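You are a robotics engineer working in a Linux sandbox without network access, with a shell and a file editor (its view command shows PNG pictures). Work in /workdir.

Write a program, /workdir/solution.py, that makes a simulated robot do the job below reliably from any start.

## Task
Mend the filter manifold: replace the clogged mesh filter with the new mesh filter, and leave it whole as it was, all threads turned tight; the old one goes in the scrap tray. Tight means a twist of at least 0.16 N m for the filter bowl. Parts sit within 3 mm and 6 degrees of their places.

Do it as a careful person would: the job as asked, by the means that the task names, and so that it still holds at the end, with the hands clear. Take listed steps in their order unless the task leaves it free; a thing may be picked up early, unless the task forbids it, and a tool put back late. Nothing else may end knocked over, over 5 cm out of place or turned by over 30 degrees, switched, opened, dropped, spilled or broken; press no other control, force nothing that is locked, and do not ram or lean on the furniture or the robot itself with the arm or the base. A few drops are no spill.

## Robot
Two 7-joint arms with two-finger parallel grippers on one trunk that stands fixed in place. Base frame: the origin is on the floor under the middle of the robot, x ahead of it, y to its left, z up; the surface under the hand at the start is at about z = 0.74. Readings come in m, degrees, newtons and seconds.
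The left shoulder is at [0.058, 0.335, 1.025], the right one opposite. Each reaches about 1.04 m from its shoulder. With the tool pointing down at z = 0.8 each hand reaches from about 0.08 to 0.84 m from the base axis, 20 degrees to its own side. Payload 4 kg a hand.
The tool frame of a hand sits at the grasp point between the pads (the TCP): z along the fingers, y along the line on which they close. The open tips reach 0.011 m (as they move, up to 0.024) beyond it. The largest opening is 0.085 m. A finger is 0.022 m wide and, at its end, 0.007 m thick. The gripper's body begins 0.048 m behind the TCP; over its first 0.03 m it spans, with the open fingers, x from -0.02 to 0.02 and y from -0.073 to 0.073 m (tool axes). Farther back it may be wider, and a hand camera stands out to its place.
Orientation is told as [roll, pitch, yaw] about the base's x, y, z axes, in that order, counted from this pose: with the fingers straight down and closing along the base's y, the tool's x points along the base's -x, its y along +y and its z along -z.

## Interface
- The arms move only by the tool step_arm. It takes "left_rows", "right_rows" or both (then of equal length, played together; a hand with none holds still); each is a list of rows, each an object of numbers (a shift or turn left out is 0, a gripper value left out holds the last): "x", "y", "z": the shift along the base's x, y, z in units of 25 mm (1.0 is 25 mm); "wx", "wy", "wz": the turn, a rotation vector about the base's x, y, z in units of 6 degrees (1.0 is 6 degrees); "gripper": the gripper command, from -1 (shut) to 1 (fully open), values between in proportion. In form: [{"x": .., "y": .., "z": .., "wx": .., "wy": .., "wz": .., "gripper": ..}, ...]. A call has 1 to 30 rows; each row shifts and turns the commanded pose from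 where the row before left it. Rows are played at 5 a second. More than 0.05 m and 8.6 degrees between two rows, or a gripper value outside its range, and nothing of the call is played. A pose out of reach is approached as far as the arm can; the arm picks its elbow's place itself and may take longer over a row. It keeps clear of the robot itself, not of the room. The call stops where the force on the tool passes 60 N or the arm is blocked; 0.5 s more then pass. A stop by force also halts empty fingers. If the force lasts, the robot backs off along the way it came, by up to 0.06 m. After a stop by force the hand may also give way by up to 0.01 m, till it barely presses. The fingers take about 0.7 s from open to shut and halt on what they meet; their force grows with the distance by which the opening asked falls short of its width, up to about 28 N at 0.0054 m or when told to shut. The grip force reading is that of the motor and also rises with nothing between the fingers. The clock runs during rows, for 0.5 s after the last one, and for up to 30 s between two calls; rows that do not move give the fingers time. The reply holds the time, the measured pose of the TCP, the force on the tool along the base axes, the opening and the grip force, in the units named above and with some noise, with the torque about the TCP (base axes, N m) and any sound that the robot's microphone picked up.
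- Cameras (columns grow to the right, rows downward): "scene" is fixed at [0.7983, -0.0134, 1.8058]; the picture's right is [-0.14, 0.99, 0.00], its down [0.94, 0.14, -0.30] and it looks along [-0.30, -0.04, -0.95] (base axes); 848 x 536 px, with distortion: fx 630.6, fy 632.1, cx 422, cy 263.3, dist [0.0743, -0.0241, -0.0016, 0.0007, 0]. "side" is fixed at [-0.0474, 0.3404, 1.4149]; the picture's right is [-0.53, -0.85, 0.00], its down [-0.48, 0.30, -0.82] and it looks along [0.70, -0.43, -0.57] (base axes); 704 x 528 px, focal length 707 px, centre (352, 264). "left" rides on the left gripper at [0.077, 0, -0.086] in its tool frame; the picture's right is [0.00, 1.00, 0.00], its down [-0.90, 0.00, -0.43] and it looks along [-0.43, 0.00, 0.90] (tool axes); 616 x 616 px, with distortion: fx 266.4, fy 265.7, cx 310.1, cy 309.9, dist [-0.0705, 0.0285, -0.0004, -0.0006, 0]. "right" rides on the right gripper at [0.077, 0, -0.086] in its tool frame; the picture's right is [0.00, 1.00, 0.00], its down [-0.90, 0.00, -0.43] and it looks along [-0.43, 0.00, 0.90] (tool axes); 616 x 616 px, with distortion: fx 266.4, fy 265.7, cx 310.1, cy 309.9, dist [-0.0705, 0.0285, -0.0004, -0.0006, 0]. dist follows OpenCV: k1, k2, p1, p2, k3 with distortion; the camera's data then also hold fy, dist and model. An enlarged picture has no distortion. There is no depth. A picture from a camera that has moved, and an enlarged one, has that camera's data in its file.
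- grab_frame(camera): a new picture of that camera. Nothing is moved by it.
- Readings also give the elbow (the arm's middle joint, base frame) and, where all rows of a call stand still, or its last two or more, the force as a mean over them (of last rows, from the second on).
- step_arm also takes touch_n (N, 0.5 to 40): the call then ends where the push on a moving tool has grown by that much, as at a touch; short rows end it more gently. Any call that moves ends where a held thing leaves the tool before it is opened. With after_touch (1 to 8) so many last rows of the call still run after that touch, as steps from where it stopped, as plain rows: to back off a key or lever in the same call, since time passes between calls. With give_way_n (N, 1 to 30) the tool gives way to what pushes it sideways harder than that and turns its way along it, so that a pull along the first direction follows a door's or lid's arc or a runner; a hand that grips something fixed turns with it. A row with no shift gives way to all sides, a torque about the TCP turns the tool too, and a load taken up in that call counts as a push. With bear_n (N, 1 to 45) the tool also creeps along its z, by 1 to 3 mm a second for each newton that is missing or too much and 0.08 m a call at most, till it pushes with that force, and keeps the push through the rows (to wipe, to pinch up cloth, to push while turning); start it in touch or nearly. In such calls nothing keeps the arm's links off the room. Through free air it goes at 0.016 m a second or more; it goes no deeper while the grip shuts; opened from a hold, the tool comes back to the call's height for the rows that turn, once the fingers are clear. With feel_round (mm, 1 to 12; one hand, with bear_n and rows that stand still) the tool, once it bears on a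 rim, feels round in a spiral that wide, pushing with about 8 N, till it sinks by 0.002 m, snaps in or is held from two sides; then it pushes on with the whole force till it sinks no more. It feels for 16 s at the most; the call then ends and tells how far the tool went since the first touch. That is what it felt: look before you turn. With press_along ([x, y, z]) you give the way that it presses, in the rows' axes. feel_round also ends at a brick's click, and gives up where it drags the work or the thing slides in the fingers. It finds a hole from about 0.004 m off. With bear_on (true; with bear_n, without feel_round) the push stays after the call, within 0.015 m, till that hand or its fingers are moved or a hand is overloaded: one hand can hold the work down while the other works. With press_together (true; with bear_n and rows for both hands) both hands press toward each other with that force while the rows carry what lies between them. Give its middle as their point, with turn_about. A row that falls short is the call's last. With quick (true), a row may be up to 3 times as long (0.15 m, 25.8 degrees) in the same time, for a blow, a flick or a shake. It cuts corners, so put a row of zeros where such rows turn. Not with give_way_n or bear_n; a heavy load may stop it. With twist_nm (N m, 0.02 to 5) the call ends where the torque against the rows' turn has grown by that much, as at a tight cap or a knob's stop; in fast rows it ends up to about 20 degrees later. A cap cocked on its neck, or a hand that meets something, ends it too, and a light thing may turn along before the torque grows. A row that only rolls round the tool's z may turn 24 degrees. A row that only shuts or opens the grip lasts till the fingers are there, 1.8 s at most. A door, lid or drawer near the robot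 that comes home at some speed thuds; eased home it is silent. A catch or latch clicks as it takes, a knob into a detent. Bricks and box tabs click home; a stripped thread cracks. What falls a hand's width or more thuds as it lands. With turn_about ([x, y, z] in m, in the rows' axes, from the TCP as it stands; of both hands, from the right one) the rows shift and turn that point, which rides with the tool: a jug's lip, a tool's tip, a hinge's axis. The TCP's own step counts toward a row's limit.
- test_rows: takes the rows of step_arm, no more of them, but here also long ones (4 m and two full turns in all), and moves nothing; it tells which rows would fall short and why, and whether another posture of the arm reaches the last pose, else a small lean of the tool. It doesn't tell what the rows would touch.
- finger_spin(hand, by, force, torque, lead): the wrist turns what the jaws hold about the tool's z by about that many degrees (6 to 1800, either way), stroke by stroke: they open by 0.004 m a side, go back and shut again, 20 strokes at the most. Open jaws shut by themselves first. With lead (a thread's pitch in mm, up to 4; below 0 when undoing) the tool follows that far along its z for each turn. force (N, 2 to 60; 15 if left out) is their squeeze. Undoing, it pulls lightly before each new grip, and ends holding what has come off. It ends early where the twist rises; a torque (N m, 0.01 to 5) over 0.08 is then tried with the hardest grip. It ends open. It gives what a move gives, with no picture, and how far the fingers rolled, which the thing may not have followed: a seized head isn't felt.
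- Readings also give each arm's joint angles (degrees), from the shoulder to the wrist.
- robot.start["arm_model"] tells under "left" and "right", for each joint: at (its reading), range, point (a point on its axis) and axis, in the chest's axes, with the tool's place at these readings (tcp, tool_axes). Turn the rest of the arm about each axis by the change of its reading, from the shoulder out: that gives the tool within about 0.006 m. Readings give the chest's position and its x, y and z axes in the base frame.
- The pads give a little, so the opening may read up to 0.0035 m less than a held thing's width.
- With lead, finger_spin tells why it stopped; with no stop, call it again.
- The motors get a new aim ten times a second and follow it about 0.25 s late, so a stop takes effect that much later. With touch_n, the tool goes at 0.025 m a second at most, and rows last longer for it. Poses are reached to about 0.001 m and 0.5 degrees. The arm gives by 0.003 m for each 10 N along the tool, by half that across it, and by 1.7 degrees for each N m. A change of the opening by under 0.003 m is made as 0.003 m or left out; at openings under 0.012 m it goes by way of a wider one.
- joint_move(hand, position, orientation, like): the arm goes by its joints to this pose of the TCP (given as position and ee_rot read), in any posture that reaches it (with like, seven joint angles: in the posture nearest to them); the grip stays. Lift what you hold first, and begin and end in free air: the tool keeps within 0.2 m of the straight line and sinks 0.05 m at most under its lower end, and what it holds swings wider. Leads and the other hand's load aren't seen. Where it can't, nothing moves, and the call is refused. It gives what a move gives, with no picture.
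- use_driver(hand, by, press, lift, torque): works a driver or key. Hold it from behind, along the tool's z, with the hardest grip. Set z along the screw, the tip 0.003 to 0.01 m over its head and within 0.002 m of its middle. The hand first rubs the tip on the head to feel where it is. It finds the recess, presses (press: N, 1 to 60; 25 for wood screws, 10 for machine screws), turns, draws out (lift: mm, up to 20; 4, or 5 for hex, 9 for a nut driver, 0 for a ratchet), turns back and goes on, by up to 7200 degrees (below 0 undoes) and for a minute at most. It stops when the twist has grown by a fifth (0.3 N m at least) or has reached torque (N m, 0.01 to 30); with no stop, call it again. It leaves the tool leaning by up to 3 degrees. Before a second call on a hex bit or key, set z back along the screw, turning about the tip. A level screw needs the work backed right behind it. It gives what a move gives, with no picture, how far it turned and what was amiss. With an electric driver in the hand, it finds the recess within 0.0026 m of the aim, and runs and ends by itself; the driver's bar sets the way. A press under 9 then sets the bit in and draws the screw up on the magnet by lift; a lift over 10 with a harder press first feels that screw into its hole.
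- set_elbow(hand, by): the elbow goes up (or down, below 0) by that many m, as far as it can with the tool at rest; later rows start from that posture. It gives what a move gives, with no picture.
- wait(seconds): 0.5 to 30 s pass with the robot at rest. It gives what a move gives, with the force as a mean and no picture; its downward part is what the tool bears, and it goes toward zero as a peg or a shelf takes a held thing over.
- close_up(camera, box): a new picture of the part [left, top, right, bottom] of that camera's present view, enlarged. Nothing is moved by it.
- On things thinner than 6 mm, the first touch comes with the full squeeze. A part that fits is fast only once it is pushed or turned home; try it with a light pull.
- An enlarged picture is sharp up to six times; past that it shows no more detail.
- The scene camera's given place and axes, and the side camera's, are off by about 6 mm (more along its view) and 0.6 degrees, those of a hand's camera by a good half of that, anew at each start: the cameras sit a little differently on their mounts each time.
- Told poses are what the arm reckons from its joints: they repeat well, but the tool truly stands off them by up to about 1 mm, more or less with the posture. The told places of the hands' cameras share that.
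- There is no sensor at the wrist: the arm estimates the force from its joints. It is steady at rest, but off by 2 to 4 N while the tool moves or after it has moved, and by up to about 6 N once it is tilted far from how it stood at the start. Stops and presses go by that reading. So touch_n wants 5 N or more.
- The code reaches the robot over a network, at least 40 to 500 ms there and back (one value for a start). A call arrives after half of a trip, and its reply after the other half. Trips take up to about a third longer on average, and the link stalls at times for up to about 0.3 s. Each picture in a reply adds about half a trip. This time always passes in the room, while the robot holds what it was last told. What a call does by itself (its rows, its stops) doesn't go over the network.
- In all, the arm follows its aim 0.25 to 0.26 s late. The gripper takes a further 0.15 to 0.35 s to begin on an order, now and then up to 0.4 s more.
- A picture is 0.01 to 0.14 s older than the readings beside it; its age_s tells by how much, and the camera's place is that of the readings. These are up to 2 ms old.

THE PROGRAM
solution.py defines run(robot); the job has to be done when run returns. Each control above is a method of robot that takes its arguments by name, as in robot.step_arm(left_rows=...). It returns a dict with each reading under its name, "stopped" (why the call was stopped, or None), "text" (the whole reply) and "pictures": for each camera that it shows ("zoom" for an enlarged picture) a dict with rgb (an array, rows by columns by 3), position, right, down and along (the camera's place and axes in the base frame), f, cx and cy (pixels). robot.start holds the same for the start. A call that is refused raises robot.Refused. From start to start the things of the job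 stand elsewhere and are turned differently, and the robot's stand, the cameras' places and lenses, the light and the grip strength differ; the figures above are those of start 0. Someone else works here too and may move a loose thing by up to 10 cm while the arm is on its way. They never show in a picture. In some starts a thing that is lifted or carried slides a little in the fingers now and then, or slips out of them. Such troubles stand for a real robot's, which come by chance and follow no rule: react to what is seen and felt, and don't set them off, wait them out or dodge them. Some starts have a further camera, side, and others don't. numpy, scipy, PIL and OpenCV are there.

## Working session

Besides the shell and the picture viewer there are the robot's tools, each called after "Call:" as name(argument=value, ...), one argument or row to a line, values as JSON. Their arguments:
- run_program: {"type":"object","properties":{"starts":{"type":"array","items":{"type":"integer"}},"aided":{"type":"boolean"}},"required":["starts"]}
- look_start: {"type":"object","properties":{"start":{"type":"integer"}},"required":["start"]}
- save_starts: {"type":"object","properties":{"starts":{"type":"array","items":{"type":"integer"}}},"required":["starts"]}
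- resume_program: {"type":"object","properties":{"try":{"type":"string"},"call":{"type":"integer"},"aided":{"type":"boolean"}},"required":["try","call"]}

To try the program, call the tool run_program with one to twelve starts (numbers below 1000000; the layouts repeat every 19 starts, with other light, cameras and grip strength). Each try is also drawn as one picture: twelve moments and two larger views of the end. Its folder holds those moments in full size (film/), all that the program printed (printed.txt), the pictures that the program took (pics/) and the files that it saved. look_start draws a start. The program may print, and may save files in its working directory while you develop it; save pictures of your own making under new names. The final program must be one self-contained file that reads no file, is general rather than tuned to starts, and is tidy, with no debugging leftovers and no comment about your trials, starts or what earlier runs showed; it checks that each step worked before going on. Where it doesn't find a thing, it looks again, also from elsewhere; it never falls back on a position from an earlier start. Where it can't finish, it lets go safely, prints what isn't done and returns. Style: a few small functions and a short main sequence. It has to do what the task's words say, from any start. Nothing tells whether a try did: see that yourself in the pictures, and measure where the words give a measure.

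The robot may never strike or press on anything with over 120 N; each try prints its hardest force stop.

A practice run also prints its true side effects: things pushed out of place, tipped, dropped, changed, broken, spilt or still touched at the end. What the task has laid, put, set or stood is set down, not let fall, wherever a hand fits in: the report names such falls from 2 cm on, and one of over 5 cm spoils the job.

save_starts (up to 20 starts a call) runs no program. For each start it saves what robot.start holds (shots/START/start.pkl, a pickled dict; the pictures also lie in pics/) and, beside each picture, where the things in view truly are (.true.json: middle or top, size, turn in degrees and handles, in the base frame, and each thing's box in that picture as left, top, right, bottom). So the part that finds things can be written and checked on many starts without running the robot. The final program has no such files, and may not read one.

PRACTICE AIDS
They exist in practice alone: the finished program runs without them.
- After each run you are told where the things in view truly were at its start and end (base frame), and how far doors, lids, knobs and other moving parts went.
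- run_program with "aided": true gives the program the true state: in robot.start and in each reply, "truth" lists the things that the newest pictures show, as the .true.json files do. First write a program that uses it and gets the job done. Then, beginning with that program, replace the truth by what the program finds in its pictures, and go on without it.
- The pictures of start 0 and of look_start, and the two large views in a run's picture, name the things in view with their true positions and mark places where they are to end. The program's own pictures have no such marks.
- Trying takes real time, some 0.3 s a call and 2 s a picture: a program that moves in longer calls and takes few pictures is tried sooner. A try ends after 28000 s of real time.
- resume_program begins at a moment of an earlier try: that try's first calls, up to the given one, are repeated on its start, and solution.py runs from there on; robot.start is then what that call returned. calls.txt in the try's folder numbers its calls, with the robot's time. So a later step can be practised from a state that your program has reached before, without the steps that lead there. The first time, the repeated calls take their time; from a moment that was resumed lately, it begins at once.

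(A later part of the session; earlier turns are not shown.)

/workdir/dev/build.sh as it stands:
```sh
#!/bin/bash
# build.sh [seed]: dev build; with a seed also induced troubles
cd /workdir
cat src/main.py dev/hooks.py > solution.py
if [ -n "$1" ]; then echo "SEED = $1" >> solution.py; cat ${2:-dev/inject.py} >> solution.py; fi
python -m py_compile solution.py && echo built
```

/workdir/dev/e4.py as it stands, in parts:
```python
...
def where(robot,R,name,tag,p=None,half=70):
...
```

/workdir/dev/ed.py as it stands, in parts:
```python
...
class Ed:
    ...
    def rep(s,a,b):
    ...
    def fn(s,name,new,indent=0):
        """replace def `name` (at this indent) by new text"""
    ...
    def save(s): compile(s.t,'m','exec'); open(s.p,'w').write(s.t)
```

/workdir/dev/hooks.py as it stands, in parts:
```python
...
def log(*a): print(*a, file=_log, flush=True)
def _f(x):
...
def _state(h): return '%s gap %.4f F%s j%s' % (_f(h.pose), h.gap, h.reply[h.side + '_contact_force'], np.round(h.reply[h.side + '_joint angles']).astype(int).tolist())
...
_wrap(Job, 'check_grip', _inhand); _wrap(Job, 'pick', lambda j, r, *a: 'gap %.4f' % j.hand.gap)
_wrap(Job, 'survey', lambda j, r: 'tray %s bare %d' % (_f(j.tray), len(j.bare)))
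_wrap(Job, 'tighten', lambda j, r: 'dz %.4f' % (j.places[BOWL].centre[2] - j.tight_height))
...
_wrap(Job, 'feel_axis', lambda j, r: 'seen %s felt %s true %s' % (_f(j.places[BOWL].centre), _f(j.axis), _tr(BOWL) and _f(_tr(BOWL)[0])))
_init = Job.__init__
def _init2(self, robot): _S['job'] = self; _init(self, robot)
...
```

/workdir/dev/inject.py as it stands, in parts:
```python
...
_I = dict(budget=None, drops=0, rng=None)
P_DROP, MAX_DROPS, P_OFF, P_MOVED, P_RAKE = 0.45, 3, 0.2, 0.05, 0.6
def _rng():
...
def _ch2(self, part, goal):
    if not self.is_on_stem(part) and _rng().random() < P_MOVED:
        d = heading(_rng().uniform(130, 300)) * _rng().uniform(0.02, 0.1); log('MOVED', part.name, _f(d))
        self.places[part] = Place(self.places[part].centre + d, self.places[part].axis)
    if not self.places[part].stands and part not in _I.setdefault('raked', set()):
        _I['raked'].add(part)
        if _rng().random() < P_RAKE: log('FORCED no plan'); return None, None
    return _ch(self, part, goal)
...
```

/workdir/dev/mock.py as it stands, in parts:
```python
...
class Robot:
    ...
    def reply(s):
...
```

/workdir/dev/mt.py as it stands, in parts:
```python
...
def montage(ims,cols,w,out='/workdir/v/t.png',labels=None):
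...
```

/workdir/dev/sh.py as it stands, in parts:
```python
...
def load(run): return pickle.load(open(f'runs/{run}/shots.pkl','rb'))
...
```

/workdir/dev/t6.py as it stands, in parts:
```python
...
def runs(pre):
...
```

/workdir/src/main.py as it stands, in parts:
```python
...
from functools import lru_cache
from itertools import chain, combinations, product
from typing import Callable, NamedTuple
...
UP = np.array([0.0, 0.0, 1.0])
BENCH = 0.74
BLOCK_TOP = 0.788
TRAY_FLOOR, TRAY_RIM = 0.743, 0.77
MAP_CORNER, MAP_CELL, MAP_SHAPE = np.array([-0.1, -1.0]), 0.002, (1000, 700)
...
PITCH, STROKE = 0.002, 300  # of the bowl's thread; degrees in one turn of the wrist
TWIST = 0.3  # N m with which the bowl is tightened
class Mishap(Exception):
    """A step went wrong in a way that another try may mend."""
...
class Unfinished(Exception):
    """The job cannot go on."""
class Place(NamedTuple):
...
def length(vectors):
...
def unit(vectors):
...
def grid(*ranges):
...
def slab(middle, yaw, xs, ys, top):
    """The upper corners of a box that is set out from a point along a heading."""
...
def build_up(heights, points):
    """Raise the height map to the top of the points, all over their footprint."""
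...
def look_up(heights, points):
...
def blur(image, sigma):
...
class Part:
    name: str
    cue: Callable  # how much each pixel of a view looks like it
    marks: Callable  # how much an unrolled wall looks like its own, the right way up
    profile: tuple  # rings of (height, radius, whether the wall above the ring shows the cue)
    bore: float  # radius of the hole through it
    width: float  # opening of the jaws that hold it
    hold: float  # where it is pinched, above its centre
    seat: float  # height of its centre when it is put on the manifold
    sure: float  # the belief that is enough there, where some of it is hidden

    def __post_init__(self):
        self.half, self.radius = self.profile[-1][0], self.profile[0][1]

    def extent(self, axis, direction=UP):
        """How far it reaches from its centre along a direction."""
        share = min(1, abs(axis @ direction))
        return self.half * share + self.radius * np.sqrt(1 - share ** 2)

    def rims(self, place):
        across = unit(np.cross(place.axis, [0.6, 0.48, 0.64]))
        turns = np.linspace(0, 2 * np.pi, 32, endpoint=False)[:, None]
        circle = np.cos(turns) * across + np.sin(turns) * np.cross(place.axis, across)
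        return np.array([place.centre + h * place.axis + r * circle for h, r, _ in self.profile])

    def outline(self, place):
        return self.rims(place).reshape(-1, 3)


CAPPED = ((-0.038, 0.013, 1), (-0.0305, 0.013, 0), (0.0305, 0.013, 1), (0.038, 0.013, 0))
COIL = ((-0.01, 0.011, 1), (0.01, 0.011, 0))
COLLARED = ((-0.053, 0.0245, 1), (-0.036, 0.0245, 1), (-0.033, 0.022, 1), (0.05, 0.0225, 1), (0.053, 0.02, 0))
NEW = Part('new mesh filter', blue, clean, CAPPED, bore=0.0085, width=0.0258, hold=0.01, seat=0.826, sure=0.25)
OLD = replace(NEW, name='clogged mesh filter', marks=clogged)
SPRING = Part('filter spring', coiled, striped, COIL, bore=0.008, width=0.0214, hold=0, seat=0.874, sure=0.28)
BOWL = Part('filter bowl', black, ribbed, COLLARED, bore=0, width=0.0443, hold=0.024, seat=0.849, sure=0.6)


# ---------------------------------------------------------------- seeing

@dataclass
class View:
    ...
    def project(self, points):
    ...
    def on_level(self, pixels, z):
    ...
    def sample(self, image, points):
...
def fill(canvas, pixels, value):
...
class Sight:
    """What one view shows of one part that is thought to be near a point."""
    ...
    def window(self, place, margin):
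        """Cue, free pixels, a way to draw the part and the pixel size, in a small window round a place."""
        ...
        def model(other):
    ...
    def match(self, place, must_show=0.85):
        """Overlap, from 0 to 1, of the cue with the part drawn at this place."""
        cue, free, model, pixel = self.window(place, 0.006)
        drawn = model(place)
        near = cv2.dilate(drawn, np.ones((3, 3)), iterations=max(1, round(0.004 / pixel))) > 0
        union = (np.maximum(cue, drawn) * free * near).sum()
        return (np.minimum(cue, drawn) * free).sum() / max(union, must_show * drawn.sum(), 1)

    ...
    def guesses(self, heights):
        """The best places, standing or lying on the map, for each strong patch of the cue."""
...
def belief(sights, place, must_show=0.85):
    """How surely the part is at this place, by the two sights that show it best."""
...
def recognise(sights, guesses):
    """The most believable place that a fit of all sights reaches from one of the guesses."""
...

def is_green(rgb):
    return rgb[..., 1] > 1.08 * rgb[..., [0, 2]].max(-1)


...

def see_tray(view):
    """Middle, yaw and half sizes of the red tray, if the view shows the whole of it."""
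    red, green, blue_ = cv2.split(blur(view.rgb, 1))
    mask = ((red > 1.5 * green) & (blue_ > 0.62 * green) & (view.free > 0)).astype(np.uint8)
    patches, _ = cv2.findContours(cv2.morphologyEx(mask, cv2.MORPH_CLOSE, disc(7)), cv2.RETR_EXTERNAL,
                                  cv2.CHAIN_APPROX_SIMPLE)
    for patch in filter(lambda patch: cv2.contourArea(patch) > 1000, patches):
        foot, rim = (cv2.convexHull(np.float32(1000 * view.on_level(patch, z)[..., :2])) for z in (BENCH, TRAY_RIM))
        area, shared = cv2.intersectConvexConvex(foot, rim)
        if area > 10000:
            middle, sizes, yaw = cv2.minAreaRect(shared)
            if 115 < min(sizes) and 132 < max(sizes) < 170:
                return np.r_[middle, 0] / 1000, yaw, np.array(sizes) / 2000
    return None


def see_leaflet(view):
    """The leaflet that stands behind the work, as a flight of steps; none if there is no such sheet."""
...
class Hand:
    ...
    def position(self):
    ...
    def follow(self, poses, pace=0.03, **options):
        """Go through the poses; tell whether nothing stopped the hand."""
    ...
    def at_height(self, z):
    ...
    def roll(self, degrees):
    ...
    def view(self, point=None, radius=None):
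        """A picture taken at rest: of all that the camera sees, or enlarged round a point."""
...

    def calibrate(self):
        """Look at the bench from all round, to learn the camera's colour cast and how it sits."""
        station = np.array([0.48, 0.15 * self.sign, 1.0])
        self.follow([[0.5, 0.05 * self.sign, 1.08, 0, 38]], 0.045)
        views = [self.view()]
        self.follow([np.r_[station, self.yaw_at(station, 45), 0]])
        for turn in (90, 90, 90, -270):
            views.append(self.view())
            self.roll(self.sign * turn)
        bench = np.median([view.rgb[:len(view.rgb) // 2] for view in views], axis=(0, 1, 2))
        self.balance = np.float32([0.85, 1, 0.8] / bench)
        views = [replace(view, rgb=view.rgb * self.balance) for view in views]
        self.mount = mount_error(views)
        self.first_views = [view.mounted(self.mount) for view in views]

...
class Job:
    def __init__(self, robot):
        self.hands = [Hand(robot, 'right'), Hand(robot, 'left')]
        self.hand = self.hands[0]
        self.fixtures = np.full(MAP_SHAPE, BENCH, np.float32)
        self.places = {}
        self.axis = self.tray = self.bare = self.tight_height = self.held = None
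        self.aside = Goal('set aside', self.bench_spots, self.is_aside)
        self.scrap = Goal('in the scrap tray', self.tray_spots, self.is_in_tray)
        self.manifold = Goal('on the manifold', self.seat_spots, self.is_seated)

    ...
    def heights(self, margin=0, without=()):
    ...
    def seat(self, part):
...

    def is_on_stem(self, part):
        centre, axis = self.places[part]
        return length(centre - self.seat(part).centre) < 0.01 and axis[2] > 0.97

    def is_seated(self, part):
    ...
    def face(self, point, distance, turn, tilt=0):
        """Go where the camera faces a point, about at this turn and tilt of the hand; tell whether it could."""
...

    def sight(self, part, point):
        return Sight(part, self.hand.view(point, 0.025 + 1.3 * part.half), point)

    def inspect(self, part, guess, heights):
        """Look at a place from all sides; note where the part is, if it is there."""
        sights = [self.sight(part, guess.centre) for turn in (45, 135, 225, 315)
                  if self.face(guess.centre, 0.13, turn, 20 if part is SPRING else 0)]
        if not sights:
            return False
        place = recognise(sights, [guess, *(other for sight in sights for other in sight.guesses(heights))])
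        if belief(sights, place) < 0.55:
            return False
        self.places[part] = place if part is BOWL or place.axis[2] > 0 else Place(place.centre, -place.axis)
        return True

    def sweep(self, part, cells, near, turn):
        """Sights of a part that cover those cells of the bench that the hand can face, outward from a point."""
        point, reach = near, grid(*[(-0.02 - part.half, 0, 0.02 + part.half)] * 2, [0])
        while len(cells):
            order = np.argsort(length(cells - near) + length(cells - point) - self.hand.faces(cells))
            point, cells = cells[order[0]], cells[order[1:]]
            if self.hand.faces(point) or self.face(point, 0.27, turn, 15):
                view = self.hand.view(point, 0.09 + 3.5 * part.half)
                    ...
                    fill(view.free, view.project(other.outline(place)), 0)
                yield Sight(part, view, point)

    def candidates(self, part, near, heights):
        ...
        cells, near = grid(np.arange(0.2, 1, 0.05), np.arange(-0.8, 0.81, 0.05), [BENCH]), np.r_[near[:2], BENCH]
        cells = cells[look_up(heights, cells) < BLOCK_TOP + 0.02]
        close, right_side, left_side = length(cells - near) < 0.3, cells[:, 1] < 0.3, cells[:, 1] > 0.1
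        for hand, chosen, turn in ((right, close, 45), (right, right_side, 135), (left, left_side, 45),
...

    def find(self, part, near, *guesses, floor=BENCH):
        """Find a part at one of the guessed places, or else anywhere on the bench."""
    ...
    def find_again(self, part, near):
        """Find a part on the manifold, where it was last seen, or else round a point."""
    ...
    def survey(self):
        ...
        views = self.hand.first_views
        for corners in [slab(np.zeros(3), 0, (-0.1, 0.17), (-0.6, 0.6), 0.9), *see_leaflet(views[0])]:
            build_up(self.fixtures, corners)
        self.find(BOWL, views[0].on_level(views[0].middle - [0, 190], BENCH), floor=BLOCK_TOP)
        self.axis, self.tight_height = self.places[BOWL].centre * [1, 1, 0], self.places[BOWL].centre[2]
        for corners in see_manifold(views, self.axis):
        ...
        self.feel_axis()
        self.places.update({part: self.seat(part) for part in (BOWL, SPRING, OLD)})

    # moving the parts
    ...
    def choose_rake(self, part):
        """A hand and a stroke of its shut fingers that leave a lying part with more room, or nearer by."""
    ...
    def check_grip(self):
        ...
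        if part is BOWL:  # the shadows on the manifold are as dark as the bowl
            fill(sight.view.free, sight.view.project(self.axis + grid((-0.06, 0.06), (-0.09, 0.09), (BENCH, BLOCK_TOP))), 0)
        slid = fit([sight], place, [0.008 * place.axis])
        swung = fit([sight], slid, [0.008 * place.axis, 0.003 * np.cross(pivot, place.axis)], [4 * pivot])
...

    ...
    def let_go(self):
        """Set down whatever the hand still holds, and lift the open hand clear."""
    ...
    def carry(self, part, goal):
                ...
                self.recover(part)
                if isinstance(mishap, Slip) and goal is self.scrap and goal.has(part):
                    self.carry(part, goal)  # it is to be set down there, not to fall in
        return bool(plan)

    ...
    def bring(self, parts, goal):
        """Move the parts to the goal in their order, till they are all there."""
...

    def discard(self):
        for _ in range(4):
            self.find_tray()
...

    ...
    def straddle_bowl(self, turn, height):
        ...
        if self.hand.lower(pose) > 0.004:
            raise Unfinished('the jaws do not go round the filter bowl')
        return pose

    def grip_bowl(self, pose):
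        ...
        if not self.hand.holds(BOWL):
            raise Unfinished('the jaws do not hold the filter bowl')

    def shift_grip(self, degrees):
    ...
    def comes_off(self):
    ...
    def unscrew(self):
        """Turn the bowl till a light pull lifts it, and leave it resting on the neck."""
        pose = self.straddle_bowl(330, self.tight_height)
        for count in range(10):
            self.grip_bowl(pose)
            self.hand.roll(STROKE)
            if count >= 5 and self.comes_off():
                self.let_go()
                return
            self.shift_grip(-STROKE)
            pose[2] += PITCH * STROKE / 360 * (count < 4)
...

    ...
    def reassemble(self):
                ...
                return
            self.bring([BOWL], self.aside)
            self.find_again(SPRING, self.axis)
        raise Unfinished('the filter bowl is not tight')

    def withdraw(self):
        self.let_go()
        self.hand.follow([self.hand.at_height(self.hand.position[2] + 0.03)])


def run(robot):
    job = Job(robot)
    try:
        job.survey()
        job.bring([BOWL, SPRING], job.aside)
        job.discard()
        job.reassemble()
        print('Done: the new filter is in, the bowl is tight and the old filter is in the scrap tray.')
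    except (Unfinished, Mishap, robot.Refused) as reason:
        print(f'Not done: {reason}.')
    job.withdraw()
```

```bash
cd /workdir && cp src/main.py src/main_v13.py && cat > /tmp/e.py <<'EOF'
import sys; sys.path.insert(0,'/workdir/dev')
from ed import Ed
e=Ed()
e.rep("from itertools import chain, combinations, product","from itertools import chain, combinations, islice, product")
e.rep("BENCH = 0.74\n","BENCH, BENCH_SIZE = 0.74, np.array([0.85, 1.4, 0])\n")
e.rep("""    bore: float  # radius of the hole through it
""","""    surround: float  # width of the band round it that should not show the cue
    bore: float  # radius of the hole through it
""")
e.rep("""NEW = Part('new mesh filter', blue, clean, CAPPED, bore=0.0085, width=0.0258, hold=0.01, seat=0.826, sure=0.25)
OLD = replace(NEW, name='clogged mesh filter', marks=clogged)
SPRING = Part('filter spring', coiled, striped, COIL, bore=0.008, width=0.0214, hold=0, seat=0.874, sure=0.28)
BOWL = Part('filter bowl', black, ribbed, COLLARED, bore=0, width=0.0443, hold=0.024, seat=0.849, sure=0.6)
""","""NEW = Part('new mesh filter', blue, clean, CAPPED,
           surround=0.004, bore=0.0085, width=0.0258, hold=0.01, seat=0.826, sure=0.25)
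OLD = replace(NEW, name='clogged mesh filter', marks=clogged)
SPRING = Part('filter spring', coiled, striped, COIL,
              surround=0.004, bore=0.008, width=0.0214, hold=0, seat=0.874, sure=0.28)
BOWL = Part('filter bowl', black, ribbed, COLLARED,
            surround=0.01, bore=0, width=0.0443, hold=0.024, seat=0.849, sure=0.55)
""")
e.rep("""        cue, free, model, pixel = self.window(place, 0.006)
        drawn = model(place)
        near = cv2.dilate(drawn, np.ones((3, 3)), iterations=max(1, round(0.004 / pixel))) > 0
""","""        cue, free, model, pixel = self.window(place, self.part.surround + 0.002)
        drawn = model(place)
        near = cv2.dilate(drawn, np.ones((3, 3)), iterations=max(1, round(self.part.surround / pixel))) > 0
""")
e.rep("""def is_green(rgb):
    return rgb[..., 1] > 1.08 * rgb[..., [0, 2]].max(-1)
""","""def is_green(rgb, by=1.08):
    return rgb[..., 1] > by * rgb[..., [0, 2]].max(-1)
""")
e.rep("""def see_tray(view):
""","""def see_bench(views):
    \"\"\"The middle of the green bench top.\"\"\"
    step = 0.005
    cells = grid(np.arange(260) * step, np.arange(-200, 200) * step, [BENCH]).reshape(260, 400, 3)
    votes = sum(view.sample(np.where(is_green(blur(view.rgb, 2), 1.11), view.free, -view.free), cells) for view in views)
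    scores = cv2.matchTemplate(votes.clip(-1, 1), np.ones(np.round(BENCH_SIZE[:2] / step).astype(int), np.float32),
                               cv2.TM_CCORR)
    return cells[np.unravel_index(scores.argmax(), scores.shape)] + BENCH_SIZE / 2


def see_tray(view):
""")
e.rep("        self.axis = self.tray = self.bare = self.tight_height = self.held = None\n",
      "        self.bench = self.axis = self.tray = self.bare = self.tight_height = self.held = None\n")
e.rep("""    def is_on_stem(self, part):
""","""    def is_over_bench(self, points):
        return (np.abs(points - self.bench) < BENCH_SIZE / 2)[..., :2].all(-1)

    def is_on_stem(self, part):
""")
e.fn('sight','''
    def sight(self, part, point):
        return Sight(part, self.hand.view(point, 0.025 + 1.3 * part.half), point)

    def bench_only(self, sight):
        """The sight with all that lies beyond the edges of the bench left out."""
        pixels = np.indices(sight.view.free.shape[::-1]).T
        sight.view.free *= self.is_over_bench(sight.view.on_level(pixels, BENCH))
        return sight
''',4)
e.rep("""        sights = [self.sight(part, guess.centre) for turn in (45, 135, 225, 315)
                  if self.face(guess.centre, 0.13, turn, 20 if part is SPRING else 0)]
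        if not sights:
            return False
        place = recognise(sights, [guess, *(other for sight in sights for other in sight.guesses(heights))])
        if belief(sights, place) < 0.55:
            return False
""","""        stops = (turn for turn in (45, 135, 225, 315, 270, 180, 90)
                 if self.face(guess.centre, 0.13, turn, 20 if part is SPRING else 0))
        sights = [self.bench_only(self.sight(part, guess.centre)) for _ in islice(stops, 4)]
        if not sights:
            return False
        place = recognise(sights, [guess, *(other for sight in sights for other in sight.guesses(heights))])
        if belief(sights, place) < 0.55 or place.centre[2] - part.extent(place.axis) < heights.min() - 0.01:
            return False
""")
e.rep("                yield Sight(part, view, point)\n","                yield self.bench_only(Sight(part, view, point))\n")
e.rep("        cells = cells[look_up(heights, cells) < BLOCK_TOP + 0.02]\n","        cells = cells[self.is_over_bench(cells) & (look_up(heights, cells) < BLOCK_TOP + 0.02)]\n")
e.rep("""        for corners in [slab(np.zeros(3), 0, (-0.1, 0.17), (-0.6, 0.6), 0.9), *see_leaflet(views[0])]:
            build_up(self.fixtures, corners)
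        self.find(BOWL, views[0].on_level(views[0].middle - [0, 190], BENCH), floor=BLOCK_TOP)
""","""        self.bench = see_bench(views)
        trunk = slab(np.zeros(3), 0, (-0.1, 0.17), (-0.6, 0.6), 0.9)
        walls = [slab(self.bench, yaw, (size / 2, 2), (-2, 2), 2) for yaw, size in zip((0, 90, 270), BENCH_SIZE[[0, 1, 1]])]
        for corners in [trunk, *walls, *see_leaflet(views[0])]:
            build_up(self.fixtures, corners)
        self.find(BOWL, self.bench, floor=BLOCK_TOP)
""")
e.rep("""        self.places.update({part: self.seat(part) for part in (BOWL, SPRING, OLD)})
""","""        self.places.update({part: self.seat(part) for part in (SPRING, OLD)})
""")
e.rep("""        pose = self.straddle_bowl(330, self.tight_height)
""","""        pose = self.straddle_bowl(330, self.places[BOWL].centre[2])
""")
e.rep("""            if count >= 5 and self.comes_off():
                self.let_go()
""","""            if count >= 5 and self.comes_off():
                self.places[BOWL] = self.seat(BOWL)
                self.let_go()
""")
e.rep("raise Unfinished('the jaws do not go round the filter bowl')","raise Mishap('the jaws do not go round the filter bowl')")
e.rep("raise Unfinished('the jaws do not hold the filter bowl')","raise Mishap('the jaws do not hold the filter bowl')")
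e.rep("""                if isinstance(mishap, Slip) and goal is self.scrap and goal.has(part):
""","""                if isinstance(mishap, Slip) and goal is not self.aside and goal.has(part):
""")
e.fn('tighten','''
    def screw_on(self):
        """Screw the bowl on; tell whether it takes the full twist without turning further."""
        hand, pose = self.hands[0], self.straddle_bowl(30, BOWL.seat)
        for _ in range(4):
            self.grip_bowl(pose)
            hand.step([{'z': -0.1}])
            hand.roll(-STROKE)
            self.shift_grip(STROKE)
            pose[2] -= PITCH * STROKE / 360
        hand.roll(-60)
        for _ in range(6):
            hand.reply = hand.robot.finger_spin(hand=hand.side, by=360, force=30, torque=TWIST, lead=1000 * PITCH)
            if hand.reply['stopped'] and abs(hand.reply['fingers rolled']) < 6:
                return True
        return False

    def tighten(self):
        """Tell whether the bowl could be screwed tight and then stands as low as it did."""
        tight = False
        with suppress(Mishap):
            tight = self.screw_on()
        self.let_go()
        self.find(BOWL, self.axis, Place(self.axis + self.tight_height * UP, UP))
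        return tight and abs(self.places[BOWL].centre[2] - self.tight_height) < 0.0025
''',4)
e.rep("""            self.bring([BOWL], self.aside)
            self.find_again(SPRING, self.axis)
        raise Unfinished('the filter bowl is not tight')
""","""            print('Trying again: the filter bowl did not go home.')
            self.bring([BOWL], self.aside)
            self.find_again(SPRING, self.axis)
        raise Unfinished('the filter bowl does not go home')
""")
e.rep("""    def discard(self):
""","""    def open_up(self):
        self.bring([BOWL, SPRING], self.aside)

    def discard(self):
""")
e.fn('withdraw','''
    def withdraw(self):
        with suppress(self.hand.robot.Refused):
            self.let_go()
            self.hand.follow([self.hand.at_height(self.hand.position[2] + 0.03)])
''',4)
e.fn('run','''
def run(robot):
    job = Job(robot)
    steps = {'find the parts': job.survey,
             'take off the bowl and the spring': job.open_up,
             'put the clogged filter in the scrap tray': job.discard,
             'fit the new filter, the spring and the bowl, turned tight': job.reassemble}
    try:
        for name in list(steps):
            steps[name]()
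            del steps[name]
        print('Done: the new filter is in, the bowl is tight and the old filter is in the scrap tray.')
    except (Unfinished, Mishap, robot.Refused) as reason:
        print(f'Stopped: {reason}. Not done: {"; ".join(steps)}.')
    job.withdraw()
''')
e.save()
EOF
python /tmp/e.py && cat > dev/t8.py <<'EOF'
import sys; sys.path.insert(0,'dev')
from t6 import *
for run,D in runs(sys.argv[1:]):
    if D['shots'][0]['caller']!='calibrate' or D['axis'] is None: continue
    V=[view(s) for s in D['shots'][:5]]
    b=D['shots'][5]['balance']; V=[replace(v,rgb=v.rgb*b) for v in V]
    t=time.time(); m=see_bench(V); print(run[-7:],np.round(m-D['axis'],3)[:2],end='; ')
print(time.time()-t)
EOF
python dev/t8.py 009 010 011 013; cat dev/mock.py | head -80
```

```text
_start0 [0.064 0.008]; start11 [ 0.074 -0.002]; _start3 [0.08  0.016]; _start6 [0.061 0.01 ]; start20 [ 0.064 -0.009]; start21 [0.08  0.001]; start22 [ 0.08  -0.004]; start23 [0.069 0.005]; start24 [ 0.059 -0.01 ]; start25 [0.06  0.001]; start26 [0.075 0.01 ]; start27 [0.055 0.015]; start28 [ 0.075 -0.003]; start29 [ 0.071 -0.008]; start30 [0.074 0.005]; start31 [0.055 0.021]; start32 [ 0.06 -0.01]; start33 [0.06  0.005]; start34 [ 0.075 -0.   ]; start35 [0.066 0.005]; start36 [ 0.08 -0.01]; start37 [ 0.065 -0.005]; start38 [ 0.07 -0.  ]; start39 [0.07 0.  ]; start40 [0.07  0.005]; start41 [0.471 0.085]; start42 [ 0.075 -0.006]; start43 [0.069 0.005]; 0.362293004989624
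import sys,time,pickle; sys.path.insert(0,'src')
import main
from main import *
M=pickle.load(open('dev/M.pkl','rb'))
class Robot:
    class Refused(Exception): pass
    def __init__(s):
        s.p={'right':np.array([.36,-.48,1.12]),'left':np.array([.36,.48,1.12])}
        s.R={'right':Rotation.from_euler('z',-50,degrees=True),'left':Rotation.from_euler('z',50,degrees=True)}
        s.g={'right':.085,'left':.085}; s.t=0; s.width=0; s.start=s.reply(); s.start['pictures']={'left':None,'right':None}; s.trace=[]
    def reply(s):
        r={'stopped':None,'clock':s.t,'fingers rolled':0}
        for h in s.p: r.update({h+'_position':s.p[h].tolist(),h+'_ee_rot':s.R[h].as_euler('xyz',degrees=True).tolist(),h+'_finger_gap':s.g[h]})
        return r
    def step_arm(s,touch_n=None,bear_n=None,feel_round=None,press_along=None,**k):
        (h,rows),=k.items(); h=h[:-5]
        for r in rows:
            d=np.array([r.get(a,0) for a in 'xyz'])*.025; w=np.array([r.get('w'+a,0) for a in 'xyz'])*6
            assert length(d)<=.05 and (length(w)<=8.6 or length(w[:2])<1e-6),(d,w)
            s.p[h]=s.p[h]+d; s.R[h]=Rotation.from_rotvec(w,degrees=True)*s.R[h]; s.t+=.2
            if 'gripper' in r: s.g[h]=max((r['gripper']+1)/2*.085,s.width)
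        s.t+=.7
        return s.reply()
import warnings; warnings.filterwarnings('ignore')
_lo=Hand.lower; Hand.lower=lambda s,p,beyond=0:_lo(s,p)
class J(Job):
    verbose=False
    def __init__(s,m):
        s.robot=Robot(); super().__init__(s.robot); s.fixtures=m['H'].astype(np.float32); s.fixtures[s.fixtures<.7405]=BENCH
        build_up(s.fixtures,slab(np.zeros(3), 0, (-0.1, 0.17), (-0.6, 0.6), 0.9))
        s.axis,s.tray,s.bare=m['axis'],m['tray'],m['bare']; s.hops=[]
        for h in s.hands: h.first_views=[1]; h.reply=s.robot.start
    def glance(s,p): pass
    def check_grip(s): pass
    def find_tray(s): pass
    def pick(s,part,plan):
        s.robot.width=part.width; super().pick(part,plan)
        s.hops.append('%s%s t%.0f y%.0f>%.0f o%.0f'%(s.hand.side[0],part.name.split()[-1][:3],plan.grasp[4],wrapped(plan.grasp[3]),s.held.poses([plan.spot],[0],plan.lean)[0,4],(plan.opening-part.width)*500)+('L' if plan.lean else ''))
    def recover(s,part): raise
if __name__=='__main__':
    W=pickle.load(open('dev/W.pkl','rb'))
    for k,m in M.items():
        j=J(m); n=[t for t in W[k][2] if t['name']=='new mesh filter']
        if not n: continue
        j.places={p:j.seat(p) for p in (BOWL,SPRING,OLD)}; j.places[NEW]=Place(np.array(n[0]['centre']),UP); t=time.time()
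        try:
            j.bring([BOWL,SPRING],j.aside); j.discard(); j.bring([NEW,SPRING,BOWL],j.manifold)
        except (Mishap,Unfinished) as e: j.hops.append('FAIL '+str(e))
        print(k,np.round(j.axis[:2],2),'sim %.0f cpu %.0f'%(j.robot.t,time.time()-t),' | '.join(j.hops),flush=True)
```

```bash
cd /workdir && cat > /tmp/e.py <<'EOF'
import sys; sys.path.insert(0,'/workdir/dev')
from ed import Ed
e=Ed()
e.rep("""        trunk = slab(np.zeros(3), 0, (-0.1, 0.17), (-0.6, 0.6), 0.9)
        walls = [slab(self.bench, yaw, (size / 2, 2), (-2, 2), 2) for yaw, size in zip((0, 90, 270), BENCH_SIZE[[0, 1, 1]])]
        for corners in [trunk, *walls, *see_leaflet(views[0])]:
""","""        for corners in surroundings(self.bench) + see_leaflet(views[0]):
""")
e.rep("""def see_tray(view):
""",'''def surroundings(bench):
    """The robot's own trunk, and walls along the other three edges of the bench, as boxes."""
    depth, width, _ = BENCH_SIZE / 2 - 0.01
    walls = [slab(bench, yaw, (out, 2), (-2, 2), 1.2) for yaw, out in ((0, depth), (90, width), (270, width))]
    return [slab(np.zeros(3), 0, (-0.1, 0.17), (-0.6, 0.6), 0.9), *walls]


def see_tray(view):
''')
e.rep("""    votes = sum(view.sample(np.where(is_green(blur(view.rgb, 2), 1.11), view.free, -view.free), cells) for view in views)
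    scores = cv2.matchTemplate(votes.clip(-1, 1), np.ones(np.round(BENCH_SIZE[:2] / step).astype(int), np.float32),
                               cv2.TM_CCORR)
""","""    votes = sum(v.sample(np.where(is_green(blur(v.rgb, 2), 1.11), v.free, -v.free), cells) for v in views)
    top = np.ones(np.round(BENCH_SIZE[:2] / step).astype(int), np.float32)
    scores = cv2.matchTemplate(votes.clip(-1, 1), top, cv2.TM_CCORR)
""")
e.rep("""        return length(centre - self.seat(part).centre) < 0.01 and axis[2] > 0.97
""","""        return length((centre - self.axis)[:2]) < 0.01 and -0.014 < centre[2] - part.seat < 0.008 and axis[2] > 0.97
""")
e.rep("""            fill(sight.view.free, sight.view.project(self.axis + grid((-0.06, 0.06), (-0.09, 0.09), (BENCH, BLOCK_TOP))), 0)
""","""            manifold = self.axis + grid((-0.06, 0.06), (-0.09, 0.09), (BENCH, BLOCK_TOP))
            fill(sight.view.free, sight.view.project(manifold), 0)
""")
e.save()
e=Ed('/workdir/dev/inject.py')
e.rep("if _rng().random() < P_RAKE: log","if _rng().random() < P_RAKE and not goal.has(part) and self.choose_rake(part)[0]: log")
e.rep("0.05, 0.6","0.05, 0.25")
e.save()
e=Ed('/workdir/dev/hooks.py')
e.rep("_init = Job.__init__","""_gb = Job.grip_bowl
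def _gb2(self, pose):
    try: _gb(self, pose)
    except Mishap: log('      grip_bowl failed', _state(self.hand)); raise
Job.grip_bowl = _gb2
_init = Job.__init__""")
e.rep("'tray %s bare %d' % (_f(j.tray), len(j.bare))","'tray %s bare %d bench %s' % (_f(j.tray), len(j.bare), _f(j.bench))")
e.save()
EOF
python /tmp/e.py && awk 'length>120{print FILENAME": "FNR": "length}' src/main.py; grep -n "SEED =" runs/013_start32/solution.py; dev/build.sh $(grep "SEED =" runs/013_start32/solution.py | head -1 | cut -d= -f2)
```

```text
1352:SEED = 2
built
```

```bash
cd /workdir && cat > /tmp/t.py <<'EOF'
import sys; sys.path.insert(0,'dev')
from t6 import *
for run,ids,p in (('013_start41',(6,7,8,9),Place(np.array([.269,-.1298,.8094]),unit(np.array([-.53,-.08,.84])))),('013_start42',(19,20,21,22),Place(np.array([.1475,-.2047,.7708]),unit(np.array([.05,.77,-.63]))))):
    D=load(run); S=D['shots']; b=S[5]['balance']; V=[replace(v,rgb=v.rgb*b) for v in map(view,S[:5])]
    j=Job.__new__(Job); j.bench=see_bench(V); H=np.full(MAP_SHAPE,BENCH,np.float32)
    for c in surroundings(j.bench)+see_leaflet(V[0]): build_up(H,c)
    t=time.time(); sg=[j.bench_only(Sight(BOWL,view(S[i]),S[i]['args'][0])) for i in ids]; print(time.time()-t,sg[0].view.free.dtype)
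    q=recognise(sg,[p,*(o for s in sg for o in s.guesses(H))]); print(j.bench,belief(sg,p),q,belief(sg,q))
ims=[np.uint8(np.clip((H-.7)*500,0,255)).T[::-1,::-1]]+[s.view.free*s.cue for s in sg]
montage(ims,5,320)
EOF
python /tmp/t.py
```

```text
0.8379676342010498 float32
[ 0.74  -0.045  0.74 ] 0.0073500904 Place(centre=array([ 0.30235014, -0.09232763,  0.74174742]), axis=array([0.02666616, 0.99964439, 0.        ])) 0.1880951
0.689608097076416 float32
[ 0.6  -0.09  0.74] 8.368933e-06 Place(centre=array([ 0.21333272, -0.25667595,  0.79302106]), axis=array([ 0.,  0., -1.])) 0.06193445
```

View /workdir/v/t.png

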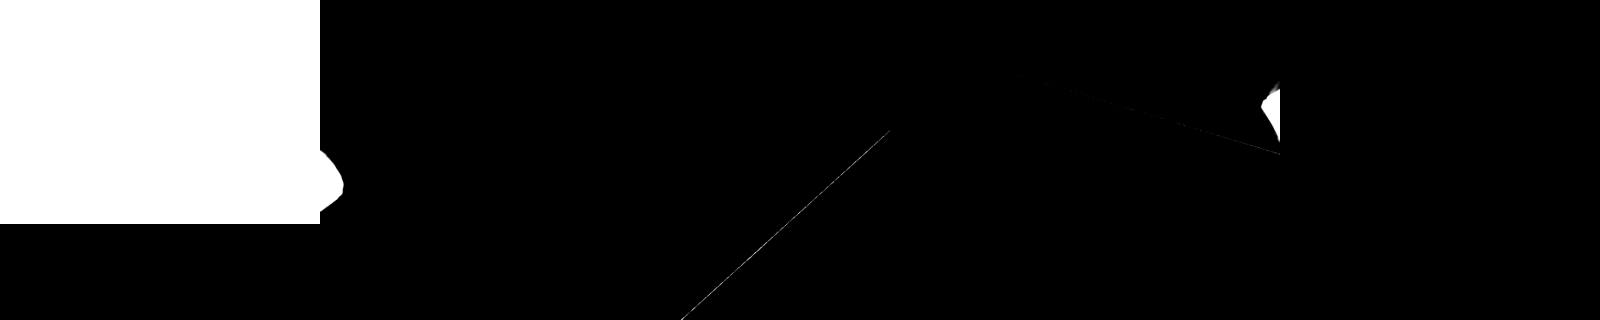

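```bash
cd /workdir && cat >> /tmp/t.py <<'EOF'
print(np.round(look_up(H,grid(np.arange(1.1,0,-.1),np.arange(.8,-.9,-.1),[0])).reshape(11,-1),2))
EOF
python /tmp/t.py | tail -22
```

```text
[[1.2  1.2  1.2  1.2  1.2  1.2  1.2  1.2  1.2  1.2  1.2  1.2  1.2  1.2
  1.2  1.2  1.2 ]
 [1.2  1.2  1.2  0.74 0.74 0.74 0.74 0.74 0.74 0.74 0.74 0.74 0.74 0.74
  0.74 0.74 1.2 ]
 [1.2  1.2  1.2  0.74 0.74 0.74 1.01 1.01 1.01 1.01 1.01 0.74 0.74 0.74
  0.74 0.74 1.2 ]
 [1.2  1.2  1.2  0.74 0.74 0.74 0.94 0.91 0.89 0.86 0.84 0.74 0.74 0.74
  0.74 0.74 1.2 ]
 [1.2  1.2  1.2  0.74 0.74 0.74 0.74 0.74 0.74 0.74 0.74 0.74 0.74 0.74
  0.74 0.74 1.2 ]
 [1.2  1.2  1.2  0.74 0.74 0.74 0.74 0.74 0.74 0.74 0.74 0.74 0.74 0.74
  0.74 0.74 1.2 ]
 [1.2  1.2  1.2  0.74 0.74 0.74 0.74 0.74 0.74 0.74 0.74 0.74 0.74 0.74
  0.74 0.74 1.2 ]
 [1.2  1.2  1.2  0.74 0.74 0.74 0.74 0.74 0.74 0.74 0.74 0.74 0.74 0.74
  0.74 0.74 1.2 ]
 [1.2  1.2  1.2  0.74 0.74 0.74 0.74 0.74 0.74 0.74 0.74 0.74 0.74 0.74
  0.74 0.74 1.2 ]
 [1.2  1.2  1.2  0.74 0.74 0.74 0.74 0.74 0.74 0.74 0.74 0.74 0.74 0.74
  0.74 0.74 1.2 ]
 [1.2  1.2  1.2  0.9  0.9  0.9  0.9  0.9  0.9  0.9  0.9  0.9  0.9  0.9
  0.9  0.74 1.2 ]]
```

Call:
run_program(
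  starts=[32,34,35,38,41,42,43,44,45,46,47,48],
  aided=true,
)

```text
start 32: the program ran to its end; ended at 811 s after 394 calls; force stops 0; side effects: none; picture: runs/014_start32/film.png
truly, at the start (base frame, m): new mesh filter middle [0.529, -0.175, 0.778], turned -7.0 degrees; filter bowl middle [0.625, 0.015, 0.841], turned -90.0 degrees; scrap tray top [0.645, 0.245, 0.743], turned -90.0 degrees; scrap tray middle [0.645, 0.245, 0.755], turned -90.0 degrees
truly, at the end (base frame, m): new mesh filter middle [0.625, 0.014, 0.826], turned 0.0 degrees; filter bowl middle [0.625, 0.015, 0.841], turned -55.0 degrees; clogged mesh filter middle [0.645, 0.219, 0.782], turned -74.0 degrees; scrap tray top [0.645, 0.245, 0.743], turned -90.0 degrees; leaflet middle [0.869, -0.117, 0.873], turned -89.0 degrees; scrap tray middle [0.645, 0.245, 0.755], turned -90.0 degrees
Trying again: the filter bowl slipped out.
Trying again: the new mesh filter slipped out.
Done: the new filter is in, the bowl is tight and the old filter is in the scrap tray.

start 34: the program ran to its end; ended at 601 s after 277 calls; force stops 0; side effects: mf bowl is still touched; picture: runs/014_start34/film.png
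truly, at the start (base frame, m): new mesh filter middle [0.387, -0.07, 0.778], turned -49.0 degrees; filter bowl middle [0.525, -0.035, 0.841], turned -90.0 degrees; scrap tray top [0.545, 0.195, 0.743], turned -90.0 degrees; scrap tray middle [0.545, 0.195, 0.755], turned -90.0 degrees
truly, at the end (base frame, m): new mesh filter middle [0.525, -0.035, 0.826], turned -64.0 degrees; filter spring middle [0.524, -0.038, 0.874], turned -115.0 degrees; filter bowl middle [0.208, -0.08, 0.763], turned -76.0 degrees; clogged mesh filter middle [0.521, 0.195, 0.782], turned -90.0 degrees; scrap tray top [0.545, 0.195, 0.743], turned -90.0 degrees; scrap tray middle [0.545, 0.195, 0.755], turned -90.0 degrees; leaflet middle [0.853, -0.007, 0.873], turned -77.0 degrees
Trying again: the filter bowl slipped out.
Trying again: the filter spring is not at its place.
Stopped: no hand can take the filter bowl as it lies. Not done: fit the new filter, the spring and the bowl, turned tight.

start 35: the program ran to its end; ended at 1267 s after 566 calls; force stops 0; side effects: none; picture: runs/014_start35/film.png
truly, at the start (base frame, m): new mesh filter middle [0.618, 0.056, 0.778], turned -55.0 degrees; filter bowl middle [0.525, -0.035, 0.841], turned -90.0 degrees; scrap tray top [0.545, 0.195, 0.743], turned -90.0 degrees; scrap tray middle [0.545, 0.195, 0.755], turned -90.0 degrees
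truly, at the end (base frame, m): new mesh filter middle [0.526, -0.035, 0.826], turned -69.0 degrees; filter bowl middle [0.525, -0.035, 0.841], turned -33.0 degrees; clogged mesh filter middle [0.519, 0.197, 0.757], turned 0.0 degrees; scrap tray top [0.543, 0.194, 0.743], turned -90.0 degrees; scrap tray middle [0.543, 0.194, 0.755], turned -90.0 degrees; leaflet middle [0.841, -0.128, 0.873], turned -98.0 degrees
Trying again: the filter bowl slipped out.
Trying again: the clogged mesh filter slipped out.
Trying again: the clogged mesh filter is not at its place.
Trying again: the jaws missed the filter bowl.
Trying again: the filter bowl is not at its place.
Trying again: the jaws missed the filter bowl.
Trying again: the filter bowl is not at its place.
Done: the new filter is in, the bowl is tight and the old filter is in the scrap tray.

start 38: the program ran to its end; ended at 1151 s after 533 calls; force stops 0; side effects: none; picture: runs/014_start38/film.png
truly, at the start (base frame, m): new mesh filter middle [0.644, -0.089, 0.778], turned 151.0 degrees; filter bowl middle [0.575, -0.035, 0.841], turned -90.0 degrees; scrap tray top [0.595, 0.195, 0.743], turned -90.0 degrees; scrap tray middle [0.595, 0.195, 0.755], turned -90.0 degrees
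truly, at the end (base frame, m): new mesh filter middle [0.644, -0.089, 0.778], turned 151.0 degrees; filter spring middle [0.425, -0.006, 0.75], turned -90.0 degrees; filter bowl middle [0.426, -0.124, 0.793], turned -90.0 degrees; clogged mesh filter middle [0.597, 0.196, 0.757], turned -180.0 degrees; scrap tray top [0.595, 0.195, 0.743], turned -90.0 degrees; scrap tray middle [0.595, 0.195, 0.755], turned -90.0 degrees
Trying again: the clogged mesh filter slipped out.
Trying again: the clogged mesh filter is not at its place.
Trying again: the filter bowl did not come to rest where it should.
Stopped: the new mesh filter is not on the manifold. Not done: fit the new filter, the spring and the bowl, turned tight.

start 41: the program ran to its end; ended at 738 s after 349 calls; force stops 0; side effects: none; picture: runs/014_start41/film.png
truly, at the start (base frame, m): new mesh filter middle [0.703, 0.097, 0.778], turned 17.0 degrees; filter bowl middle [0.675, -0.035, 0.841], turned -90.0 degrees; scrap tray top [0.695, 0.195, 0.743], turned -90.0 degrees
truly, at the end (base frame, m): new mesh filter middle [0.675, -0.034, 0.826], turned 2.0 degrees; filter bowl middle [0.675, -0.035, 0.841], turned -147.0 degrees; clogged mesh filter middle [0.67, 0.194, 0.782], turned -75.0 degrees; scrap tray top [0.695, 0.195, 0.743], turned -90.0 degrees; leaflet middle [0.923, 0.077, 0.873], turned -99.0 degrees; scrap tray middle [0.695, 0.195, 0.755], turned -90.0 degrees
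Trying again: the filter spring slipped out.
Trying again: the filter spring slipped out.
Done: the new filter is in, the bowl is tight and the old filter is in the scrap tray.

start 42: the program ran to its end; ended at 1121 s after 571 calls; force stops 0; side effects: mf bowl is still touched; picture: runs/014_start42/film.png
truly, at the start (base frame, m): new mesh filter middle [0.459, -0.132, 0.778], turned 12.0 degrees; filter bowl middle [0.525, -0.085, 0.841], turned -90.0 degrees; scrap tray top [0.545, 0.145, 0.743], turned -90.0 degrees; scrap tray middle [0.545, 0.145, 0.755], turned -90.0 degrees
truly, at the end (base frame, m): new mesh filter middle [0.579, -0.319, 0.753], turned -35.0 degrees; filter spring middle [0.524, -0.083, 0.874], turned -114.0 degrees; filter bowl middle [0.162, -0.354, 0.763], turned 35.0 degrees; clogged mesh filter middle [0.524, -0.085, 0.826], turned -90.0 degrees; scrap tray top [0.545, 0.145, 0.743], turned -90.0 degrees; leaflet middle [0.821, 0.01, 0.873], turned -83.0 degrees; scrap tray middle [0.545, 0.145, 0.755], turned -90.0 degrees
Trying again: the filter bowl slipped out.
Stopped: the filter bowl is nowhere in reach. Not done: take off the bowl and the spring; put the clogged filter in the scrap tray; fit the new filter, the spring and the bowl, turned tight.

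start 43: the program ran to its end; ended at 1078 s after 463 calls; force stops 0; side effects: none; picture: runs/014_start43/film.png
truly, at the start (base frame, m): new mesh filter middle [0.683, -0.271, 0.778], turned -27.0 degrees; filter bowl middle [0.625, -0.035, 0.841], turned -90.0 degrees; scrap tray top [0.645, 0.195, 0.743], turned -90.0 degrees; scrap tray middle [0.645, 0.195, 0.755], turned -90.0 degrees
truly, at the end (base frame, m): new mesh filter middle [0.624, -0.035, 0.826], turned -45.0 degrees; filter bowl middle [0.625, -0.035, 0.841], turned -61.0 degrees; clogged mesh filter middle [0.622, 0.171, 0.782], turned -60.0 degrees; scrap tray top [0.645, 0.195, 0.743], turned -90.0 degrees; scrap tray middle [0.645, 0.195, 0.755], turned -90.0 degrees; leaflet middle [0.936, 0.04, 0.873], turned -95.0 degrees
Trying again: the filter bowl slipped out.
Trying again: the filter bowl slipped out.
Trying again: the clogged mesh filter is not at its place.
Trying again: the new mesh filter slipped out.
Trying again: the new mesh filter is not at its place.
Done: the new filter is in, the bowl is tight and the old filter is in the scrap tray.

start 44: the program ran to its end; ended at 943 s after 430 calls; force stops 0; side effects: mf clogged was dropped, not set down; picture: runs/014_start44/film.png
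truly, at the start (base frame, m): new mesh filter middle [0.812, -0.29, 0.778], turned 50.0 degrees; filter bowl middle [0.625, -0.035, 0.841], turned -90.0 degrees; scrap tray top [0.645, 0.195, 0.743], turned -90.0 degrees; scrap tray middle [0.645, 0.195, 0.755], turned -90.0 degrees
truly, at the end (base frame, m): new mesh filter middle [0.626, -0.034, 0.826], turned 58.0 degrees; filter bowl middle [0.625, -0.035, 0.841], turned -120.0 degrees; clogged mesh filter middle [0.595, 0.206, 0.757], turned 169.0 degrees; scrap tray top [0.645, 0.195, 0.743], turned -90.0 degrees; scrap tray middle [0.645, 0.195, 0.755], turned -90.0 degrees; leaflet middle [0.929, 0.092, 0.873], turned -93.0 degrees
Trying again: the filter spring is not at its place.
Trying again: the clogged mesh filter slipped out.
Trying again: the filter spring slipped out.
Trying again: the filter bowl is not at its place.
Trying again: the filter bowl slipped out.
Done: the new filter is in, the bowl is tight and the old filter is in the scrap tray.

start 45: the program ran to its end; ended at 755 s after 358 calls; force stops 0; side effects: none; picture: runs/014_start45/film.png
truly, at the start (base frame, m): new mesh filter middle [0.648, -0.253, 0.778], turned 30.0 degrees; filter bowl middle [0.575, -0.135, 0.841], turned -90.0 degrees; scrap tray top [0.595, 0.095, 0.743], turned -90.0 degrees; scrap tray middle [0.595, 0.095, 0.755], turned -90.0 degrees
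truly, at the end (base frame, m): new mesh filter middle [0.575, -0.134, 0.826], turned 30.0 degrees; filter bowl middle [0.575, -0.135, 0.841], turned 29.0 degrees; clogged mesh filter middle [0.596, 0.096, 0.782], turned -90.0 degrees; scrap tray top [0.595, 0.095, 0.743], turned -90.0 degrees; scrap tray middle [0.595, 0.095, 0.755], turned -90.0 degrees; leaflet middle [0.909, -0.253, 0.873], turned -80.0 degrees
Trying again: the filter bowl slipped out.
Trying again: the filter bowl slipped out.
Done: the new filter is in, the bowl is tight and the old filter is in the scrap tray.

start 46: the program ran to its end; ended at 1379 s after 871 calls; force stops 0; side effects: none; picture: runs/014_start46/film.png
truly, at the start (base frame, m): new mesh filter middle [0.634, -0.174, 0.778], turned 2.0 degrees; filter bowl middle [0.575, 0.015, 0.841], turned -90.0 degrees; scrap tray top [0.595, 0.245, 0.743], turned -90.0 degrees; scrap tray middle [0.595, 0.245, 0.755], turned -90.0 degrees
truly, at the end (base frame, m): new mesh filter middle [0.634, -0.174, 0.778], turned 2.0 degrees; filter bowl middle [0.562, -0.021, 0.897], turned -71.0 degrees; clogged mesh filter middle [0.575, 0.016, 0.826], turned -87.0 degrees; scrap tray top [0.595, 0.245, 0.743], turned -90.0 degrees
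Trying again: the hand could not rise.
Trying again: the hand could not rise.
Trying again: the hand could not rise.
Trying again: the filter bowl slipped out.
Stopped: the filter spring is nowhere in reach. Not done: take off the bowl and the spring; put the clogged filter in the scrap tray; fit the new filter, the spring and the bowl, turned tight.

start 47: the program ran to its end; ended at 1591 s after 808 calls; force stops 0; side effects: mf bowl on the floor; picture: runs/014_start47/film.png
truly, at the start (base frame, m): new mesh filter middle [0.487, -0.078, 0.778], turned 74.0 degrees; filter bowl middle [0.525, 0.015, 0.841], turned -90.0 degrees; scrap tray top [0.545, 0.245, 0.743], turned -90.0 degrees; scrap tray middle [0.545, 0.245, 0.755], turned -90.0 degrees
truly, at the end (base frame, m): new mesh filter middle [0.525, 0.016, 0.826], turned 90.0 degrees; filter spring middle [0.525, 0.014, 0.874], turned -75.0 degrees; filter bowl middle [0.241, -0.473, 0.024], turned 125.0 degrees; clogged mesh filter middle [0.546, 0.219, 0.782], turned -78.0 degrees; scrap tray top [0.545, 0.245, 0.743], turned -90.0 degrees; scrap tray middle [0.545, 0.245, 0.755], turned -90.0 degrees
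Trying again: the clogged mesh filter slipped out.
Trying again: the clogged mesh filter is not at its place.
Trying again: the filter bowl slipped out.
Trying again: the filter bowl slipped out.
Trying again: the filter bowl is not at its place.
Trying again: the filter bowl slipped out.
Stopped: the filter bowl is nowhere in reach. Not done: fit the new filter, the spring and the bowl, turned tight.

start 48: the program ran to its end; ended at 150 s after 69 calls; force stops 0; side effects: none; picture: runs/014_start48/film.png
truly, at the start (base frame, m): new mesh filter middle [0.602, -0.118, 0.778], turned 69.0 degrees; filter bowl middle [0.675, -0.135, 0.841], turned -90.0 degrees; scrap tray top [0.695, 0.095, 0.743], turned -90.0 degrees
truly, at the end (base frame, m): new mesh filter middle [0.602, -0.118, 0.778], turned 69.0 degrees; filter bowl middle [0.675, -0.135, 0.841], turned -90.0 degrees; scrap tray top [0.695, 0.095, 0.743], turned -90.0 degrees; leaflet middle [0.896, -0.246, 0.873], turned -83.0 degrees; scrap tray middle [0.695, 0.095, 0.755], turned -90.0 degrees
Stopped: the jaws do not hold the filter bowl. Not done: find the parts; take off the bowl and the spring; put the clogged filter in the scrap tray; fit the new filter, the spring and the bowl, turned tight.
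```

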